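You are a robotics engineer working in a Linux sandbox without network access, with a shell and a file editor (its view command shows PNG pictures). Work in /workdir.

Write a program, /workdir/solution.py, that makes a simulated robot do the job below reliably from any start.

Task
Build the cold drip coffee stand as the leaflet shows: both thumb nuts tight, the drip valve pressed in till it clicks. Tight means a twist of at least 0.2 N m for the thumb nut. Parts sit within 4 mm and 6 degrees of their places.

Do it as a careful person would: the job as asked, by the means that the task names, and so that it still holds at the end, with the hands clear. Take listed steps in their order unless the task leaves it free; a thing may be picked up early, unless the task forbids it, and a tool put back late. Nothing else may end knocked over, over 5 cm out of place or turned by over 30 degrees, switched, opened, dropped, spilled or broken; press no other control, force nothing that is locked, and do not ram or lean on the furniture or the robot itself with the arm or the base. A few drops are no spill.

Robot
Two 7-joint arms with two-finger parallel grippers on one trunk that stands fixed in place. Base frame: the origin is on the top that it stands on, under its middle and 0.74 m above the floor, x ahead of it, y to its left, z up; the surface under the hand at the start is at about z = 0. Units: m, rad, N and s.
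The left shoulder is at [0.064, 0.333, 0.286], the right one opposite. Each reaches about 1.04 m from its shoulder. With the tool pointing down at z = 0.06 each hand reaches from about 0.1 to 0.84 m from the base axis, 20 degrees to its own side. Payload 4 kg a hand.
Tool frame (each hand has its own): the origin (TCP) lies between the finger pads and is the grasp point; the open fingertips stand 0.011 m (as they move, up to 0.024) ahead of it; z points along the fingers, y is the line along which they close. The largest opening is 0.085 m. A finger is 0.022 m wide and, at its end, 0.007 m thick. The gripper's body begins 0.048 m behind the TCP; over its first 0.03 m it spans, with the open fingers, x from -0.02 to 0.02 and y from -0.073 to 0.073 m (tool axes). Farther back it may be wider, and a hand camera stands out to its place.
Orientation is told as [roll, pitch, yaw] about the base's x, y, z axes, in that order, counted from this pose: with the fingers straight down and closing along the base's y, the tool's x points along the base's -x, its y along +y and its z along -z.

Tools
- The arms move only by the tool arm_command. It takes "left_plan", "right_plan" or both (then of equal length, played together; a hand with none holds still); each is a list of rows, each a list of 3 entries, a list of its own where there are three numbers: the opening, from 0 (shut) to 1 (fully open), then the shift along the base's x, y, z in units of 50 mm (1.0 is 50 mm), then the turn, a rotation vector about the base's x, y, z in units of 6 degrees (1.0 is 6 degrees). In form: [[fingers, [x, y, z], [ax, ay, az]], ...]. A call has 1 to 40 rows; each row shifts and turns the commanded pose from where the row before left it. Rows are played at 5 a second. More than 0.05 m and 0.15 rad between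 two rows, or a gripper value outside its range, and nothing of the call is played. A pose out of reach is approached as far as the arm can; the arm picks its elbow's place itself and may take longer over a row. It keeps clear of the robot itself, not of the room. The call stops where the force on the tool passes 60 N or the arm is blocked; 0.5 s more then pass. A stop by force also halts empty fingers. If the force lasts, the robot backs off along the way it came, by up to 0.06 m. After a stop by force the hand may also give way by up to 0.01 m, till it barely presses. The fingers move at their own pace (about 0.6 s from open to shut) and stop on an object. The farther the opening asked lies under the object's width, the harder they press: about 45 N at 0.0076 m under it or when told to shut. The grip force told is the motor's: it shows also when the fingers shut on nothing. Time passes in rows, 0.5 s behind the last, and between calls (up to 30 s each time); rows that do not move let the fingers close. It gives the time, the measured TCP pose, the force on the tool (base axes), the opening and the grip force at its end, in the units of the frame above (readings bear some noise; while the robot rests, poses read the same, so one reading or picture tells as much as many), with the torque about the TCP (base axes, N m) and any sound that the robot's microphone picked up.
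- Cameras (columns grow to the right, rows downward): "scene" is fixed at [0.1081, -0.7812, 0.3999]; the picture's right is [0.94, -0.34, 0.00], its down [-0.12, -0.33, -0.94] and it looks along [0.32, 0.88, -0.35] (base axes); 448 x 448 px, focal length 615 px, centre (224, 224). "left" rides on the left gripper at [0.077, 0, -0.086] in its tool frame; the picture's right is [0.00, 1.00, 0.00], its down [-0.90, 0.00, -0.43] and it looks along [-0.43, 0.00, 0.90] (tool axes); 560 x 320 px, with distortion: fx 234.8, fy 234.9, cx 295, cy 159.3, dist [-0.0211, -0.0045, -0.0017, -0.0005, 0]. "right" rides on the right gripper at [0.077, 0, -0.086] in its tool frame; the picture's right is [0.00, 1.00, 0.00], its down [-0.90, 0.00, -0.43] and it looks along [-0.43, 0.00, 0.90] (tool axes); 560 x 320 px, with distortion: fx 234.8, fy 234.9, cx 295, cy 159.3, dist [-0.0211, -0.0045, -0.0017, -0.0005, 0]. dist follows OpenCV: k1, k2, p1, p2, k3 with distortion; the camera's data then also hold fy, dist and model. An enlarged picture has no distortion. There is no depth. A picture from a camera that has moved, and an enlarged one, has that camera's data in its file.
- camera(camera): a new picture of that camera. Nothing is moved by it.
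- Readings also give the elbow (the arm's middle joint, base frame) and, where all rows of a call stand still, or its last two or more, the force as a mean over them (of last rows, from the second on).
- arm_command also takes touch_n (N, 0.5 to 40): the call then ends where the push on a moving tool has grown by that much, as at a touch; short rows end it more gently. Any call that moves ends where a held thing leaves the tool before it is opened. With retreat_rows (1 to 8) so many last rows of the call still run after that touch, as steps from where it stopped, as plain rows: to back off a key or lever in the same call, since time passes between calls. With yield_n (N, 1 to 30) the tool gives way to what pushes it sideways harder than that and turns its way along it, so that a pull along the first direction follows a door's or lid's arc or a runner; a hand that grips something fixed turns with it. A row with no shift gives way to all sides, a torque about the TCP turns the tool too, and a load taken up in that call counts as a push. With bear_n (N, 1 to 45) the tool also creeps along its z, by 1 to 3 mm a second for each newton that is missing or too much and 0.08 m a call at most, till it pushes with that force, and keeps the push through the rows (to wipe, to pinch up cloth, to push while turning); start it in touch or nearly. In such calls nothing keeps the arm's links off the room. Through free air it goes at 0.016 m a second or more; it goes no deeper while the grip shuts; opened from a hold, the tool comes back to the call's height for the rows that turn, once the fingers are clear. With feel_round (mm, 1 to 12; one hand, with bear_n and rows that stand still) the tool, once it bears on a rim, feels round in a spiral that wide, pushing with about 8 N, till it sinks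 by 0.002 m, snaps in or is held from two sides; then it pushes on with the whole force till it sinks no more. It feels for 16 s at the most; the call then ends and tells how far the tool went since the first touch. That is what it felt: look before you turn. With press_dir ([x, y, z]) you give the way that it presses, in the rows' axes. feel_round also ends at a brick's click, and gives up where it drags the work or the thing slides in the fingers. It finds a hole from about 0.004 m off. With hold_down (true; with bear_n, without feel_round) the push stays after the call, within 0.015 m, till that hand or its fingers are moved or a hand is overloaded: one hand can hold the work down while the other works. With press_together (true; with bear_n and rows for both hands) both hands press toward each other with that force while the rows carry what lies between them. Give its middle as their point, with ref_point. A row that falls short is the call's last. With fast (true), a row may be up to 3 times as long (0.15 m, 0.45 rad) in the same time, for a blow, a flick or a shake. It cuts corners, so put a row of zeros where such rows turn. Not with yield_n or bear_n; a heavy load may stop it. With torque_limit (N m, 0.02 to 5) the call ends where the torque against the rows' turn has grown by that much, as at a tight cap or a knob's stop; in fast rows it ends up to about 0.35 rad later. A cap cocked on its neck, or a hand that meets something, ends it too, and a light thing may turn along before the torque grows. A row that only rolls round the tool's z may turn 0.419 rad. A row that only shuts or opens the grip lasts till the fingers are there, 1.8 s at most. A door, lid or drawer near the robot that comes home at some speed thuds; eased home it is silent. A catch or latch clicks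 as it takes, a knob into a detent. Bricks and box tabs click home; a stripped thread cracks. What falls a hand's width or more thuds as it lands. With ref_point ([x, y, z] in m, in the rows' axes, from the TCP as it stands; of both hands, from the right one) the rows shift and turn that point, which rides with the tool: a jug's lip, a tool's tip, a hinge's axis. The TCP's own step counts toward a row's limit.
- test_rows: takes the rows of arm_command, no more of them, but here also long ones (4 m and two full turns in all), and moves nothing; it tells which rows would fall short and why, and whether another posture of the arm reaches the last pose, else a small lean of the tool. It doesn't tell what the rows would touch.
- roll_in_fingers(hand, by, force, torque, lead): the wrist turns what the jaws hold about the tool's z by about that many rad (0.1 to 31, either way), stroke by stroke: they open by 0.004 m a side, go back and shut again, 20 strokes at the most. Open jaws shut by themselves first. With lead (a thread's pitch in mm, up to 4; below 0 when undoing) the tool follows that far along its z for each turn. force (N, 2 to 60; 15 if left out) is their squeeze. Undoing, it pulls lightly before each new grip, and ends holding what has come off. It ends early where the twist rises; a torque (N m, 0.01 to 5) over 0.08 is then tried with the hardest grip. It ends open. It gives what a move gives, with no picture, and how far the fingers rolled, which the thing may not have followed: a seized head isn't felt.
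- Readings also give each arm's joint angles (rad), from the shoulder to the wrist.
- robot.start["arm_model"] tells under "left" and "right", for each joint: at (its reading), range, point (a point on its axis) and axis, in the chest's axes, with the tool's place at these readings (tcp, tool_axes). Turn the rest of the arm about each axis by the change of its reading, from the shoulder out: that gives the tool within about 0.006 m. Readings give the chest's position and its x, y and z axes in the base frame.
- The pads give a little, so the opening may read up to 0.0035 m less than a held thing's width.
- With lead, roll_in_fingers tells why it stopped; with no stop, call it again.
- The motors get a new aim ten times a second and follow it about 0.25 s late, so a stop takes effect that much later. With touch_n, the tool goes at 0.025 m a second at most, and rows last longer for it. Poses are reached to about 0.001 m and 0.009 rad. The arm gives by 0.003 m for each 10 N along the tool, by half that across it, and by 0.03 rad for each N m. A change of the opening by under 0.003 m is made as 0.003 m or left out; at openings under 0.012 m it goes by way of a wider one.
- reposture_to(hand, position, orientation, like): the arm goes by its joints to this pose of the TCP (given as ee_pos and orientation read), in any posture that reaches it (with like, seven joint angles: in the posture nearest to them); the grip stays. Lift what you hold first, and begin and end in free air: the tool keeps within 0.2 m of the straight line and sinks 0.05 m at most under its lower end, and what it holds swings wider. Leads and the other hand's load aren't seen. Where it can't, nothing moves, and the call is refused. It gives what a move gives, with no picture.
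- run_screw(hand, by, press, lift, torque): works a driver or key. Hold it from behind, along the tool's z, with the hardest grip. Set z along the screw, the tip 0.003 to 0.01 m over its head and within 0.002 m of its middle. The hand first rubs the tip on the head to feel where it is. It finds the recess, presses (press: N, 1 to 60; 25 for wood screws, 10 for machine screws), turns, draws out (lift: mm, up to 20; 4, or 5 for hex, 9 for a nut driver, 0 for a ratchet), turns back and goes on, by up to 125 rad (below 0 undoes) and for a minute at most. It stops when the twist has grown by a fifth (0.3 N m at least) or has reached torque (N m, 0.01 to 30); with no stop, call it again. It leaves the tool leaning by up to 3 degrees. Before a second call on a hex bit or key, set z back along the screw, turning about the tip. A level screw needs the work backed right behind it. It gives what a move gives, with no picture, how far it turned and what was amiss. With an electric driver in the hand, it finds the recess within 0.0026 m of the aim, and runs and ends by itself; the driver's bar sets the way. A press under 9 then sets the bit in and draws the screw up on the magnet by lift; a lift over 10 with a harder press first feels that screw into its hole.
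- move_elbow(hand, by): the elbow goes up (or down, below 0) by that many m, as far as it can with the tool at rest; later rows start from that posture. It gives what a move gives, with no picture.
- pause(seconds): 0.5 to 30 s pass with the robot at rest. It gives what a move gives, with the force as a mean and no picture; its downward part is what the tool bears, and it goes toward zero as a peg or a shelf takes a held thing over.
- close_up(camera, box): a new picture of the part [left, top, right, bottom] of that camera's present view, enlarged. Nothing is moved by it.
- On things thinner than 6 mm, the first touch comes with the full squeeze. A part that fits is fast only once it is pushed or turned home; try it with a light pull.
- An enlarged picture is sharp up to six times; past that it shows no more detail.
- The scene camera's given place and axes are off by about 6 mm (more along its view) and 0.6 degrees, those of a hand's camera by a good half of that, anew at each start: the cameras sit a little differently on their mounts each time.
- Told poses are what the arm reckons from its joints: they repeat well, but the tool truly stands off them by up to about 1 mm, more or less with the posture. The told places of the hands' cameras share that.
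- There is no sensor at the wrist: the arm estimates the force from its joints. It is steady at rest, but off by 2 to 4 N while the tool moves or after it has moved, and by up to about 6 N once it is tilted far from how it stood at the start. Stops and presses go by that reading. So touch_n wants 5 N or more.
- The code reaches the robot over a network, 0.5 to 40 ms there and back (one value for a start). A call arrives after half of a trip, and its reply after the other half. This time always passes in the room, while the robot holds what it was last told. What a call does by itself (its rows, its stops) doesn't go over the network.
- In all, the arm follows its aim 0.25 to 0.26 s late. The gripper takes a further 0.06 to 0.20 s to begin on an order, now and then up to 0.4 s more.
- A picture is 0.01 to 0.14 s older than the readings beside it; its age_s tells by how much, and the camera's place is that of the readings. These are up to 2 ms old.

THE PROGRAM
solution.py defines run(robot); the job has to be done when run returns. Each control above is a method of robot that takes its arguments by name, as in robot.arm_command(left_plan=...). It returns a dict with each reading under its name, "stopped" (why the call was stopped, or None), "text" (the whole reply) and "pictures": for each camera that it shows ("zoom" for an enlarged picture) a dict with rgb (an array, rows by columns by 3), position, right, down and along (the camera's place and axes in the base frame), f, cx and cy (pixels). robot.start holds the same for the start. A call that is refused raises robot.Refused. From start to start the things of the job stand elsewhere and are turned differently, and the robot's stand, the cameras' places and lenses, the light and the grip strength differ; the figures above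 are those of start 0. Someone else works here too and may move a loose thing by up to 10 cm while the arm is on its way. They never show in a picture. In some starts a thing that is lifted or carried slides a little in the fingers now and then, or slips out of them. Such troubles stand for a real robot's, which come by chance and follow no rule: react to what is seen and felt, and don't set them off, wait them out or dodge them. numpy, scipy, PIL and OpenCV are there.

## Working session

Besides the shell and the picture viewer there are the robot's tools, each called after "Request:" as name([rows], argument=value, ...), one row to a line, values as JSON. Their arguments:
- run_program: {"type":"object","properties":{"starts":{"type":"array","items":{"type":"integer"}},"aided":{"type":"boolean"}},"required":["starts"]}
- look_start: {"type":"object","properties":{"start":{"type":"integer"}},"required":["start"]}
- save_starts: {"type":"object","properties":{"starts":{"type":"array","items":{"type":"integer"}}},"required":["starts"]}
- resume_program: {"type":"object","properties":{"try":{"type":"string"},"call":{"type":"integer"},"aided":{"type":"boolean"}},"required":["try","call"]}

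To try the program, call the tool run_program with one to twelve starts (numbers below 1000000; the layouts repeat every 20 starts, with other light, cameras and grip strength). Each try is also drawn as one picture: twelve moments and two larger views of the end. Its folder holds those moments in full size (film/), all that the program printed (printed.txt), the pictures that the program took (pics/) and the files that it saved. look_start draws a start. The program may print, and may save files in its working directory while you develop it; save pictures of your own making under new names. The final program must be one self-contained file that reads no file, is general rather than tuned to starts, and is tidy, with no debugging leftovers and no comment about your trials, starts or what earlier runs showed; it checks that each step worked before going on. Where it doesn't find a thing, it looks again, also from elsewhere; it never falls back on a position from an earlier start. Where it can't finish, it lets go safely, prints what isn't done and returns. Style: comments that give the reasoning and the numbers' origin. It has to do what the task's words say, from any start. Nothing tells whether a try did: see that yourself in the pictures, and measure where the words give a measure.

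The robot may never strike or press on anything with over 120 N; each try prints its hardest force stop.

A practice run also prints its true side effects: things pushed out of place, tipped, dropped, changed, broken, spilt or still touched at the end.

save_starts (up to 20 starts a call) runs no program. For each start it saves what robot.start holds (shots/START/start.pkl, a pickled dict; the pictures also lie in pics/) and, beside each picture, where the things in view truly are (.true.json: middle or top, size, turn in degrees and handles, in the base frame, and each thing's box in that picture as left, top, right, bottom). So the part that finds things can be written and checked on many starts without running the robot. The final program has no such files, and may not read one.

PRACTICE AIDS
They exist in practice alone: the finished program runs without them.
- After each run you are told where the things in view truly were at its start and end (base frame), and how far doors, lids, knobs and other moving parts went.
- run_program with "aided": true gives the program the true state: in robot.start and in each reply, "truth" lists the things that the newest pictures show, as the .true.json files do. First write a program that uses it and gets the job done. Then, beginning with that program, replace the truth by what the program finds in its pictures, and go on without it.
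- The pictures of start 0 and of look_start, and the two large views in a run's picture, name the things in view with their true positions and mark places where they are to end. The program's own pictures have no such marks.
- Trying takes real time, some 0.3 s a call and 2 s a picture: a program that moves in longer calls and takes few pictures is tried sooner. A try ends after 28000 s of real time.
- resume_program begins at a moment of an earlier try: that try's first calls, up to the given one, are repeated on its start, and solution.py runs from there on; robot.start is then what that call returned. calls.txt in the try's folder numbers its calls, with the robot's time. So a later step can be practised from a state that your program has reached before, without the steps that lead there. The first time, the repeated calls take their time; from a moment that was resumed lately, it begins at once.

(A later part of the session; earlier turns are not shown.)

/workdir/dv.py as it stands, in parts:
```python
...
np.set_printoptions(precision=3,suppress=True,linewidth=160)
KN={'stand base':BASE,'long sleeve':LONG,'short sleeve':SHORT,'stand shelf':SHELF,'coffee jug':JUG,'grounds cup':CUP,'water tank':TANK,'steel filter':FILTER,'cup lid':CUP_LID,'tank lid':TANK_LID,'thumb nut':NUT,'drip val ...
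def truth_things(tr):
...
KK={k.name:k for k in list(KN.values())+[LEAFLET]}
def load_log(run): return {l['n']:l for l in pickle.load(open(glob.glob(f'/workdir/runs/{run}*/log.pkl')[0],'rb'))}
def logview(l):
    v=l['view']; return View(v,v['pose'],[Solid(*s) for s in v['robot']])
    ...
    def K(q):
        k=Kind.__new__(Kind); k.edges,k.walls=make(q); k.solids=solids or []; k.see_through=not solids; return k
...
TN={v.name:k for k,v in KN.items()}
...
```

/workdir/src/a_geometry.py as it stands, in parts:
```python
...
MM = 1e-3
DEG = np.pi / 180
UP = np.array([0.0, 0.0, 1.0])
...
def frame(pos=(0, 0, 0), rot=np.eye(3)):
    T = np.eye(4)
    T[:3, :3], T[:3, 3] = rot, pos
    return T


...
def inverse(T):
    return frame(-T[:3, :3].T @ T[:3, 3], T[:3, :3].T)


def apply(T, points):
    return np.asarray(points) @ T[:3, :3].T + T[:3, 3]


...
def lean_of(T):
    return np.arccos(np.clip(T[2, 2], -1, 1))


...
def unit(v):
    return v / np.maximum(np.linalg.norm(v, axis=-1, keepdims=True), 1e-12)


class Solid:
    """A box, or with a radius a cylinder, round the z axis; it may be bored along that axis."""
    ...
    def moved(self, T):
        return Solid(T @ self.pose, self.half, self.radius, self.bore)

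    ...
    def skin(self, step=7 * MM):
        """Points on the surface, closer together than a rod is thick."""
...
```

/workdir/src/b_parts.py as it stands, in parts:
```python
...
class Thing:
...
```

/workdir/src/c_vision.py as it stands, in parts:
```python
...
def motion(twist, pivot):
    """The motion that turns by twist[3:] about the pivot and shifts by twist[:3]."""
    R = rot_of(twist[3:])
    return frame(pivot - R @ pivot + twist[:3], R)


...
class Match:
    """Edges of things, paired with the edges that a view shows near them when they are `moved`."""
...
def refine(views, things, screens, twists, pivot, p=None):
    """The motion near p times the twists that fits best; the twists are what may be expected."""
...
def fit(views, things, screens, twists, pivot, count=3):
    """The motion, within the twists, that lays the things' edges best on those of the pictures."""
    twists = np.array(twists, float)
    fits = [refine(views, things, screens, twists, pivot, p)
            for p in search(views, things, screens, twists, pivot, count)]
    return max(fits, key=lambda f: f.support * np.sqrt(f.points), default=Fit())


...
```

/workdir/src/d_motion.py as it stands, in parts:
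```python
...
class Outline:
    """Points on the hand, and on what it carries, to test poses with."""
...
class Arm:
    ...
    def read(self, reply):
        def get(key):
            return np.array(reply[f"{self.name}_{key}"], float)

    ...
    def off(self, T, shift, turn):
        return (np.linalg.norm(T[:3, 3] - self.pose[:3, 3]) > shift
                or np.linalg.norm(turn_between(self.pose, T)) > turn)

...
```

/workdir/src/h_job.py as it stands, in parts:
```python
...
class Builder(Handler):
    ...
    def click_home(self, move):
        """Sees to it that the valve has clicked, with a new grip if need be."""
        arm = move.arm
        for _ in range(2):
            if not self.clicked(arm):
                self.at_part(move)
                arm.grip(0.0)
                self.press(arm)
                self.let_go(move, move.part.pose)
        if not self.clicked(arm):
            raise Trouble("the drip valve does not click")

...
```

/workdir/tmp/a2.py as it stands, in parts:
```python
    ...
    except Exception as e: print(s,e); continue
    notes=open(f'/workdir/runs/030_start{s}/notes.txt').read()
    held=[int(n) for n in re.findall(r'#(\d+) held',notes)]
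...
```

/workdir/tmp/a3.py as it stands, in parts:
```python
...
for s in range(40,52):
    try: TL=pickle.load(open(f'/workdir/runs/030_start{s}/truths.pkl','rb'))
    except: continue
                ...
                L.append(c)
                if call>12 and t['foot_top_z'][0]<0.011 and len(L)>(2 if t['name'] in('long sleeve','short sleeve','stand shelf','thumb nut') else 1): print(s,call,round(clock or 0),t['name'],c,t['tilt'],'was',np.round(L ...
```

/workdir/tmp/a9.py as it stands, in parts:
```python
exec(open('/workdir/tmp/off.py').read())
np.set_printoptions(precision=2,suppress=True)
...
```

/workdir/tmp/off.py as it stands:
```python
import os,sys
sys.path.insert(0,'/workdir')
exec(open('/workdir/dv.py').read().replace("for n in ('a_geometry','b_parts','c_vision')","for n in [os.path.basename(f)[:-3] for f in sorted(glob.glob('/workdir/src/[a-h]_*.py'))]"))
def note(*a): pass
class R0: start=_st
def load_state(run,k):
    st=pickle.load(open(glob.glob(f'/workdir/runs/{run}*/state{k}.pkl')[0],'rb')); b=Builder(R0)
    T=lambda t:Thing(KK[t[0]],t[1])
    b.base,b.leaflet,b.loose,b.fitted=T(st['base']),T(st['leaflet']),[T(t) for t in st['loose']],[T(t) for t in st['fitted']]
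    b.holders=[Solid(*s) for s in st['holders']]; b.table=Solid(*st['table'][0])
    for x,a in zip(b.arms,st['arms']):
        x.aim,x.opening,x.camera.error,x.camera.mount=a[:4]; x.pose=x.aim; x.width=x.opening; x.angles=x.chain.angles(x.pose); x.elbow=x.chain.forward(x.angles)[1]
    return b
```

```bash
cd /workdir; mkdir -p bak/src_1100 && cp src/*.py bak/src_1100/; cat > tmp/ev_hand.py <<'E'
exec(open('/workdir/tmp/off.py').read())
import re
np.set_printoptions(precision=1,suppress=True)
def edges_of(view,things,screens,moved):
    m=Match(view,things,screens,0.5*MM,moved)
    return m
def check(v,K,P,T,width,sc):
    x,y,z=T[:3,:3].T; none=np.zeros(3); piv=T[:3,3]+0.012*z
    lev=unit(np.cross(y,UP)); part=Thing(K,P)
    ways=np.array([np.r_[-UP,none],np.r_[lev,none],np.r_[y,none],np.r_[none,y]])
    near=refine([v],[part],sc,ways*np.array([0.6*MM,0.5*MM,0.4*MM,0.25*DEG])[:,None],piv)
    overlap=min(0.03,part.skin()[:,2].max()-apply(T,Outline(width).fingers)[:,2].min())
    mid=frame(-UP*(overlap-0.008)/2)
    far=fit([v],[Thing(K,mid@P)],sc,ways*np.array([(overlap+0.008)/2,0.6*MM,0.4*MM,8*DEG])[:,None],piv,4)
    far.moved=far.moved@mid
    out=[]
    for f in (near,far):
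        m=Match(v,[part],sc,0.5*MM,f.moved)
        out.append(dict(sup=f.support,n=f.points,moved=f.moved,clear=m.clear,share=m.share))
    return out,piv
res=[]; rng=np.random.default_rng(int(sys.argv[1]))
for s in map(int,sys.argv[1:]):
    try: L=load_log(f'030_start{s}')
    except Exception as e: continue
    notes=open(f'/workdir/runs/030_start{s}/notes.txt').read()
    anchor=None;cnt=0
    for m in re.finditer(r'grip ([\d.]+)|#(\d+) held',notes):
        if m.group(1): anchor=None; width=float(m.group(1))*MM; cnt=0; continue
        n=int(m.group(2)); l=L[n]; name,P=l['things'][0]; K=KK[name]; T=l['tool']; cnt+=1
        if cnt>5: continue
        if anchor is None: anchor=inverse(T)@P
        P=T@anchor; v=logview(l); sc=[Solid(*x) for x in l['screens']]
        t=[x for x in l['truth']['last'] or [] if x['name']==TN[name]]
        if not t: continue
        c=apply(P,[0,0,K.height/2]); t=min(t,key=lambda x:np.linalg.norm(np.array(x['centre'])-c))
        real=(np.array(t['centre'])-c)/MM
        o,piv=check(v,K,P,T,width,sc)
        res.append(dict(s=s,n=n,name=name,real=real,tilt=t['tilt'],lean=lean_of(P)/DEG,o=o,P=P,true=P,T=T,piv=piv,synth=None))
        if np.linalg.norm(real)<2.2 and cnt in (1,2):
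            lim={'long sleeve':22,'short sleeve':22,'jug':15,'grounds cup':12,'water tank':15,'drip valve':9}.get(name,3.5)
            sl=rng.uniform(1.5,lim); sw=rng.choice([0,1])*rng.uniform(-5,5)
            M=motion(np.r_[UP*sl*MM,T[:3,1]*sw*DEG],piv)
            o,piv=check(v,K,M@P,T,width,sc)
            res.append(dict(s=s,n=n,name=name,real=real,tilt=t['tilt'],lean=lean_of(P)/DEG,o=o,P=M@P,true=P,T=T,piv=piv,synth=(sl,sw)))
pickle.dump(res,open(f'/workdir/tmp/evh_{sys.argv[1]}.pkl','wb'))
E
export OMP_NUM_THREADS=1; time (python3 tmp/ev_hand.py 40 41 42 43 44 & python3 tmp/ev_hand.py 46 47 48 49 50 51; wait)
```

```text
real	0m27.008s
user	0m42.860s
sys	0m1.258s
```

```bash
cd /workdir; wc -l src/*.py; cat build.sh; cat src/a_geometry.py src/b_parts.py
```

```text
  282 src/a_geometry.py
  143 src/b_parts.py
  397 src/c_vision.py
  221 src/d_motion.py
   78 src/dev.py
   34 src/dev_collect.py
  103 src/e_plan.py
  176 src/f_task.py
  138 src/g_steps.py
  385 src/h_job.py
 1957 total
#!/bin/bash
cd /workdir; cat src/[a-h]_*.py "$@" > solution.py; python3 -m py_compile solution.py
import contextlib
import functools
import itertools

import cv2
import numpy as np
from scipy import ndimage
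from scipy.spatial.transform import Rotation

MM = 1e-3
DEG = np.pi / 180
UP = np.array([0.0, 0.0, 1.0])
HANDS = ("left", "right")


class Trouble(Exception):
    """A step did not work; the text says what was seen or felt."""


class Slip(Trouble):
    """The fingers have lost their hold on a part."""


# ----------------------------------------------------------------------------
# Frames (4 x 4 matrices) and solids
# ----------------------------------------------------------------------------

def frame(pos=(0, 0, 0), rot=np.eye(3)):
    T = np.eye(4)
    T[:3, :3], T[:3, 3] = rot, pos
    return T


def rot_y(a):
    c, s = np.cos(a), np.sin(a)
    return np.array([[c, 0, s], [0, 1, 0], [-s, 0, c]])


def rot_z(a):
    c, s = np.cos(a), np.sin(a)
    return np.array([[c, -s, 0], [s, c, 0], [0, 0, 1]])


def rot_of(vector):
    return Rotation.from_rotvec(vector).as_matrix()


def turn_between(A, B):
    """Rotation vector, in base axes, that takes the axes of A to those of B."""
    return Rotation.from_matrix(B[:3, :3] @ A[:3, :3].T).as_rotvec()


def inverse(T):
    return frame(-T[:3, :3].T @ T[:3, 3], T[:3, :3].T)


def apply(T, points):
    return np.asarray(points) @ T[:3, :3].T + T[:3, 3]


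def shifted(T, by):
    return frame(T[:3, 3] + by, T[:3, :3])


def standing(x, y, z=0.0, yaw=0.0):
    return frame((x, y, z), rot_z(yaw))


def yaw_of(T):
    return np.arctan2(T[1, 0], T[0, 0])


def lean_of(T):
    return np.arccos(np.clip(T[2, 2], -1, 1))


def with_height(xy, z):
    return np.concatenate([xy, np.full((*xy.shape[:-1], 1), z)], axis=-1)


def unit(v):
    return v / np.maximum(np.linalg.norm(v, axis=-1, keepdims=True), 1e-12)


class Solid:
    """A box, or with a radius a cylinder, round the z axis; it may be bored along that axis."""

    def __init__(self, pose, half, radius=0.0, bore=0.0):
        self.pose, self.half, self.radius, self.bore = pose, np.array(half, float), radius, bore
        reach = np.abs(pose[:3, :3]) @ (self.half + [radius, radius, 0])
        self.low, self.high = pose[:3, 3] - reach, pose[:3, 3] + reach
        self.size = np.sqrt(self.half @ self.half + radius ** 2)

    def moved(self, T):
        return Solid(T @ self.pose, self.half, self.radius, self.bore)

    def filled(self):
        return Solid(self.pose, self.half, self.radius)

    def distance(self, points):
        p = (points - self.pose[:3, 3]) @ self.pose[:3, :3]
        d = np.abs(p) - self.half
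        side = (np.hypot(np.maximum(d[..., 0], 0), np.maximum(d[..., 1], 0))
                + np.minimum(np.maximum(d[..., 0], d[..., 1]), 0) - self.radius)
        if self.bore:
            side = np.maximum(side, self.bore - np.hypot(p[..., 0], p[..., 1]))
        return (np.hypot(np.maximum(side, 0), np.maximum(d[..., 2], 0))
                + np.minimum(np.maximum(side, d[..., 2]), 0))

    def hides(self, eye, points, grow=0.0):
        """Which of the points lie behind this solid, made larger by `grow`, as seen from the eye."""
        o = (eye - self.pose[:3, 3]) @ self.pose[:3, :3]
        d = (points - eye) @ self.pose[:3, :3] + 1e-12

        def within(r):
            a, b = (d[:, :2] ** 2).sum(1), d[:, :2] @ o[:2]
            root = np.sqrt(np.maximum(b * b - a * (o[:2] @ o[:2] - r * r), 0))
            return (-b - root) / a, (-b + root) / a

        half = self.half + self.radius * np.array([1, 1, 0]) + grow
        ends = np.sort([(-half - o) / d, (half - o) / d], axis=0)
        enters, leaves = np.maximum(ends[0].max(1), 0), np.minimum(ends[1].min(1), 1)
        if self.radius:
            first, last = within(self.radius + grow)
            enters, leaves = np.maximum(enters, first), np.minimum(leaves, last)
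        hidden = leaves > enters
        if self.bore > max(grow, 0):
            first, last = within(self.bore - grow)
            hidden &= (first > enters) | (last < leaves)
        return hidden

    def skin(self, step=7 * MM):
        """Points on the surface, closer together than a rod is thick."""
        def span(h):
            return np.linspace(-h, h, int(2 * h / step) + 2)

        hx, hy, hz = self.half
        if self.radius:
            a = np.linspace(0, 2 * np.pi, int(2 * np.pi * self.radius / step) + 5)
            ring = self.radius * np.c_[np.cos(a), np.sin(a)]
            points = [(*p, z) for p in ring for z in span(hz)]
            points += [(*(k * p), z) for p in ring[::2] for k in (0.3, 0.65) for z in (-hz, hz)]
        else:
            grid = np.array(list(itertools.product(span(hx), span(hy), span(hz))))
            points = grid[np.isclose(np.abs(grid), self.half).any(1)]
        return apply(self.pose, points)


def box(x0, x1, y0, y1, z0, z1, bore=0):
    """Box between these bounds, in mm."""
    low, high = np.array([x0, y0, z0]) * MM, np.array([x1, y1, z1]) * MM
    return Solid(frame((low + high) / 2), np.abs(high - low) / 2, bore=bore * MM)


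def cylinder(r, z0, z1, x=0, y=0, bore=0):
    """Cylinder along z, in mm."""
    middle = np.array([x, y, (z0 + z1) / 2]) * MM
    return Solid(frame(middle), (0, 0, abs(z1 - z0) / 2 * MM), r * MM, bore * MM)


def bar(a, b, half_x=0, half_y=0, radius=0):
    """Bar from a to b, in mm; half_x lies as near the x axis as it can."""
    a, b = np.array(a) * MM, np.array(b) * MM
    z = unit(b - a)
    y = unit(np.cross(z, [1, 1e-6, 0]))
    pose = frame((a + b) / 2, np.c_[np.cross(y, z), y, z])
    return Solid(pose, (half_x * MM, half_y * MM, np.linalg.norm(b - a) / 2), radius * MM)


TABLE = box(20, 740, -720, 760, -30, 0)      # as far as things may stand on it


def gap_between(points, solids, most=0.03):
    """Least distance from the points to the solids; more than `most` is of no interest."""
    low, high = points.min(0) - most, points.max(0) + most
    for solid in solids:
        if (solid.low < high).all() and (solid.high > low).all():
            near = points[((points > solid.low - most) & (points < solid.high + most)).all(1)]
            if len(near):
                most = min(most, solid.distance(near).min())
            if most <= 0:
                break
    return most


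# ----------------------------------------------------------------------------
# The hand and the arm
# ----------------------------------------------------------------------------

FULL_OPEN = 0.085
FINGERS_DOWN = np.diag([-1.0, 1.0, -1.0])       # tool axes at orientation 0, 0, 0


def tool_pose(pos, heading, tilt=0.0):
    """The camera looks toward `heading`; a tilt swings the fingers that way too."""
    return frame(pos, rot_z(heading) @ rot_y(-tilt) @ FINGERS_DOWN)


def fingertip(width):
    """How far the tips stand ahead of the TCP. They swing on links of 57 mm."""
    return min(0.024, np.sqrt(0.05715 ** 2 - (width / 2 - 0.0049) ** 2) - 0.032)


def finger_solids(width):
    w, tip = width / 2 / MM, fingertip(width) / MM
    solids = []
    for s in (1, -1):
        solids += [box(-11, 11, s * w, s * (w + 7.5), tip - 38, tip),
                   box(-9, 9, s * (w + 7), s * (w + 13), tip - 42, tip - 7)]
    return solids


def hand_solids(width):
    """The hand behind its fingers, in the tool frame, as measured in side views of it."""
    w, tip = width / 2 / MM, fingertip(width) / MM
    solids = [box(-20, 20, -22, 22, -62, -48), box(-20, 20, -42, 42, -98, -62),
              cylinder(38, -215, -98),
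              bar((76, 0, -89), (87, 0, -113), 13, 13),        # camera
              bar((38, 0, -122), (73, 0, -108), 5, 6),         # its stalk
              box(37, 77, -46, 46, -168, -135),                # sensor head on the wrist
              box(-53, -30, -15, 15, -124, -83)]               # plug housing
    for s in (1, -1):
        knuckle, heel = (0, s * (w + 8), tip - 43), (0, s * (w + 25), tip - 48)
        top = (0, s * (56 + 0.2 * w), -66 - 0.55 * w)
        solids += [bar((0, s * 13, -68), knuckle, 19, 6), bar(knuckle, heel, 14, 7),
                   bar(heel, top, 14, 8), bar(top, (0, s * 30, -80), 14, 8)]
    return solids


class Chain:
    """An arm as a ball shoulder, an elbow and a ball wrist (true to about 1 cm).

    Angles are counted about +z, +y, +z, +y, +z, +y, +z of the arm stretched upward.
    """

    def __init__(self, start, hand):
        model = start["arm_model"][hand]
        T, points, signs = np.eye(4), [], []
        for i, (point, axis, at) in enumerate(zip(model["point"], model["axis"], model["at"])):
            point, axis = apply(T, point), T[:3, :3] @ axis
            points.append(point)
            signs.append(np.sign(axis[1 if i % 2 else 2]))
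            back = rot_of(-at * unit(axis))
            T = frame(point - back @ point, back) @ T
        heights = [points[1][2], points[3][2], points[5][2], apply(T, model["tcp"])[2]]
        self.upper, self.fore, self.hand = np.diff(heights)
        self.shoulder = np.array([*points[0][:2], heights[0]]) + start["chest position"]
        self.signs = np.array(signs)
        self.low, self.high = np.array(model["range"]).T

    def forward(self, a):
        """Tool pose and elbow for these angles."""
        R = rot_z(a[0]) @ rot_y(a[1]) @ rot_z(a[2])
        elbow = self.shoulder + self.upper * R[:, 2]
        R = R @ rot_y(a[3])
        wrist = elbow + self.fore * R[:, 2]
        R = R @ rot_z(a[4]) @ rot_y(a[5]) @ rot_z(a[6] + np.pi)
        return frame(wrist + self.hand * R[:, 2], R), elbow

    def angles(self, T):
        """Angles with the elbow up; a wrist out of reach is drawn in or pushed out level."""
        d = T[:3, 3] - self.hand * T[:3, 2] - self.shoulder
        span = np.clip(np.linalg.norm(d), 0.2, 0.73)
        out = np.sqrt(max(span ** 2 - d[2] ** 2, 1e-4))
        u, f = self.upper, self.fore
        bend = np.arccos((span ** 2 - u * u - f * f) / (2 * u * f))
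        lean = np.arctan2(out, d[2]) - np.arctan2(f * np.sin(bend), u + f * np.cos(bend))
        swing = np.arctan2(d[1], d[0])
        M = (rot_z(swing) @ rot_y(lean + bend)).T @ T[:3, :3] @ rot_z(np.pi)
        return np.array([swing, lean, 0, bend, np.arctan2(M[1, 2], M[0, 2]),
                         np.arccos(np.clip(M[2, 2], -1, 1)), np.arctan2(M[2, 1], -M[2, 0])])

    def limits(self):
        """The joints' ranges, kept off the stretched elbow and the flipped wrist."""
        low, high = self.low.copy(), self.high.copy()
        low[[0, 3, 4, 5]] = -2.5, 0.35, -2.2, 0.15
        high[[0, 4]] = 2.5, 2.2
        return low, high

    def slack(self, a):
        low, high = self.limits()
        return min((a - low).min(), (high - a).min())


# ----------------------------------------------------------------------------
# The kit. Sizes are in mm, measured in enlarged pictures; z = 0 is a part's underside.
# ----------------------------------------------------------------------------

def ring(r, z, x=0):
    """An edge: rows of point and direction."""
    a = np.linspace(0, 2 * np.pi, int(np.clip(3 * r, 16, 64)), endpoint=False)
    c, s, o = np.cos(a), np.sin(a), np.zeros_like(a)
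    return np.c_[(x + r * c) * MM, r * s * MM, o + z * MM, -s, c, o]


def line(a, b, step=3.0):
    a, b = np.array(a, float), np.array(b, float)
    count = int(np.clip(np.linalg.norm(b - a) / step, 3, 40))
    points = np.linspace(a, b, 2 * count + 1)[1::2] * MM
    return np.c_[points, np.tile(unit(b - a), (count, 1))]


def rectangle(x, y, z, corner=3):
    """Four edges, without the rounded corners."""
    return ([line((corner - x, s * y, z), (x - corner, s * y, z)) for s in (1, -1)]
            + [line((s * x, corner - y, z), (s * x, y - corner, z)) for s in (1, -1)])


def outline(*profile):
    """The walls through these pairs of radius and height."""
    return [(*a, *b, 0) for a, b in zip(profile, profile[1:])]


# Colours against the table's, as ranges of log ratios: lightness, redness, yellowness.
BEIGE = (-0.6, 0.4), (-0.04, 0.04), (-0.05, 0.08)
WOOD = (-1.4, 0.0), (0.12, 0.32), (-0.14, 0.17)
BRASS = (-1.0, 0.5), (-0.22, -0.02), (0.22, 0.8)
ORANGE = (-1.2, -0.3), (-0.03, 0.28), (0.26, 0.75)
BLUE = (-1.0, 0.0), (-0.28, -0.06), (-0.5, -0.16)
BLACK = (-3.0, -0.6), (-0.05, 0.09), (-0.28, 0.06)
WHITE = (-0.15, 0.7), (-0.01, 0.06), (-0.2, -0.09)
STEEL = (-0.5, 0.6), (-0.01, 0.07), (-0.25, -0.1)
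GLASS = (-0.45, -0.08), (-0.09, -0.035), (-0.08, 0.02)


class Kind:
    """A shape: solids to keep clear of, and sharp edges and round walls to find in pictures.

    A wall is (radius, z, radius, z, x of its axis); what shows of it is its outline.
    `slices` are the heights at which its cross-section is sought by its colour, and
    `rest` is how high it stands over the table as the kit is laid out.
    """

    def __init__(self, name, solids, edges, walls, colour, slices, rest=0, is_round=True, clear=False):
        self.name, self.solids, self.edges, self.walls = name, solids, edges, walls
        self.colour, self.slices, self.rest = colour, np.array(slices) * MM, rest * MM
        self.round, self.clear = is_round, clear
        self.height = max(s.high[2] for s in solids)
        self.skin = np.vstack([s.skin() for s in solids])
        self.radius = np.hypot(*self.skin[:, :2].T).max()

    def contour(self, eye):
        """All edges as they would show from this eye (in the shape's own frame)."""
        edges = list(self.edges)
        for r0, z0, r1, z1, x in self.walls:
            east, north, height = eye / MM - [x, 0, 0]
            r = r0 + (r1 - r0) * (height - z0) / (z1 - z0)
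            if abs(r) < 0.8 * np.hypot(east, north):
                for side in (1, -1):
                    a = np.arctan2(north, east) + side * np.arccos(r / np.hypot(east, north))
                    c, s = np.cos(a), np.sin(a)
                    edges.append(line((x + r0 * c, r0 * s, z0), (x + r1 * c, r1 * s, z1)))
        return edges


RODS, ROD_TOP = (70, -70), 264
PLATE_TOP, RECESS_FLOOR = 22, 16
FOOT, FLOOR = 16, 20        # cup and tank: the foot that hangs in a shelf's hole, and the floor inside

BASE = Kind("base",
            [box(-95, 95, -55, 55, 0, PLATE_TOP - 0.6)]
            + [cylinder(3.9, PLATE_TOP, ROD_TOP - 1.5, x) for x in RODS]
            + [cylinder(2.9, ROD_TOP - 1.5, ROD_TOP, x) for x in RODS],
            [*rectangle(94.8, 55, PLATE_TOP - 0.6), ring(31.05, PLATE_TOP)]
            + [ring(r, ROD_TOP - z, x) for x in RODS for r, z in ((2.9, 0), (4, 1.5), (3.9, 17))],
            [(r, z0, r, z1, x) for x in RODS for r, z0, z1 in ((3.85, PLATE_TOP, 246), (4, 247, 262))],
            WOOD, [17], is_round=False)


def sleeve(name, length):
    return Kind(name, [cylinder(9.5, 0, length)], [ring(9.5, 0), ring(9.5, length)],
                [(9.5, 0, 9.5, length, 0)], BLACK, [10, length / 2, length - 3], rest=10)


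def beaker(name, height, colour):
    return Kind(name,
                [cylinder(19.5, 0, FOOT), cylinder(27.4, FOOT, FLOOR), cylinder(27.4, FLOOR, height, bore=24.4)],
                [ring(19.5, 0), ring(27.4, FOOT), ring(27.4, height), ring(24.4, height)],
                [(19.5, 0, 19.5, FOOT, 0), (27.4, FOOT, 27.4, height, 0)], colour, [FLOOR + 2, height - 5])


def lid(name, hole, colour):
    return Kind(name, [cylinder(21, 0, 7), cylinder(27.5, 7, 15, bore=hole)],
                [ring(27.5, 7), ring(27.5, 15), ring(hole + 3, 15)], [(27.5, 7, 27.5, 15, 0)],
                colour, [13])


LONG, SHORT = sleeve("long sleeve", 120), sleeve("short sleeve", 85)
CUP, TANK = beaker("grounds cup", 68, ORANGE), beaker("water tank", 101, BLUE)
CUP_LID, TANK_LID = lid("cup lid", 8, BLACK), lid("tank lid", 5, WHITE)
SHELF = Kind("shelf", [box(-88, 88, -28, 28, 0, 10, bore=21)],
             [*rectangle(88, 28, 10), *rectangle(88, 28, 0), ring(21.5, 10)]
             + [ring(5.5, 10, x) for x in RODS], [], WOOD, [9], rest=12, is_round=False)
JUG = Kind("jug",
           [cylinder(29, 0, 60), cylinder(25.5, 60, 70), cylinder(22.5, 70, 86), cylinder(24, 86, 92, bore=21)],
           [ring(28, 1.3), ring(25.8, 4.4), ring(24, 92), ring(21.3, 92)],
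           outline((28.8, 2), (28.8, 60), (22.1, 77.7), (24, 92))
           + outline((25.9, 5), (25.9, 60), (18.8, 78.2), (21.3, 92)), GLASS, [10, 50], clear=True)
FILTER = Kind("filter", [cylinder(22.7, 0, 2), cylinder(2, 2, 33.5), cylinder(5.9, 33.5, 44), cylinder(5, 44, 45)],
              [ring(22.6, 1.2), ring(21, 2), ring(5.9, 33.5), ring(5, 45)],
              [(2, 3, 2, 33, 0), (5.9, 33.5, 5.9, 44, 0)], STEEL, [1])
NUT = Kind("thumb nut", [cylinder(9, 0, 5), cylinder(13.5, 5, 14, bore=4)],
           [ring(13.45, 5), ring(13.45, 14), ring(4.4, 14)], [(13.45, 5, 13.45, 14, 0)], BRASS, [11])
VALVE = Kind("drip valve", [cylinder(4, 0, 108), cylinder(11, 108, 122)],
             [ring(10.9, 108.2), ring(10.9, 121.6)], [(4, 10, 4, 108, 0), (10.9, 108.2, 10.9, 121.6, 0)],
             BRASS, [45, 80, 115], rest=5)
# The leaflet is an A3 board that leans back (toward +y) against a stay.
LEAFLET = Kind("leaflet", [bar((0, 3, 0), (0, 143, 262), 210, 3), box(-210, 210, 0, 193, 0, 2)],
               [line((-210, 0, 2), (210, 0, 2))]
               + [line((x, 0, 2), (x, 140, 264)) for x in (210, -210)], [], WHITE, [1], is_round=False)


class Thing:
    def __init__(self, kind, pose):
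        self.kind, self.pose = kind, pose

    def solids(self):
        return [s.moved(self.pose) for s in self.kind.solids]

    def skin(self):
        return apply(self.pose, self.kind.skin)


def solids_of(things):
    return [s for thing in things for s in thing.solids()]
```

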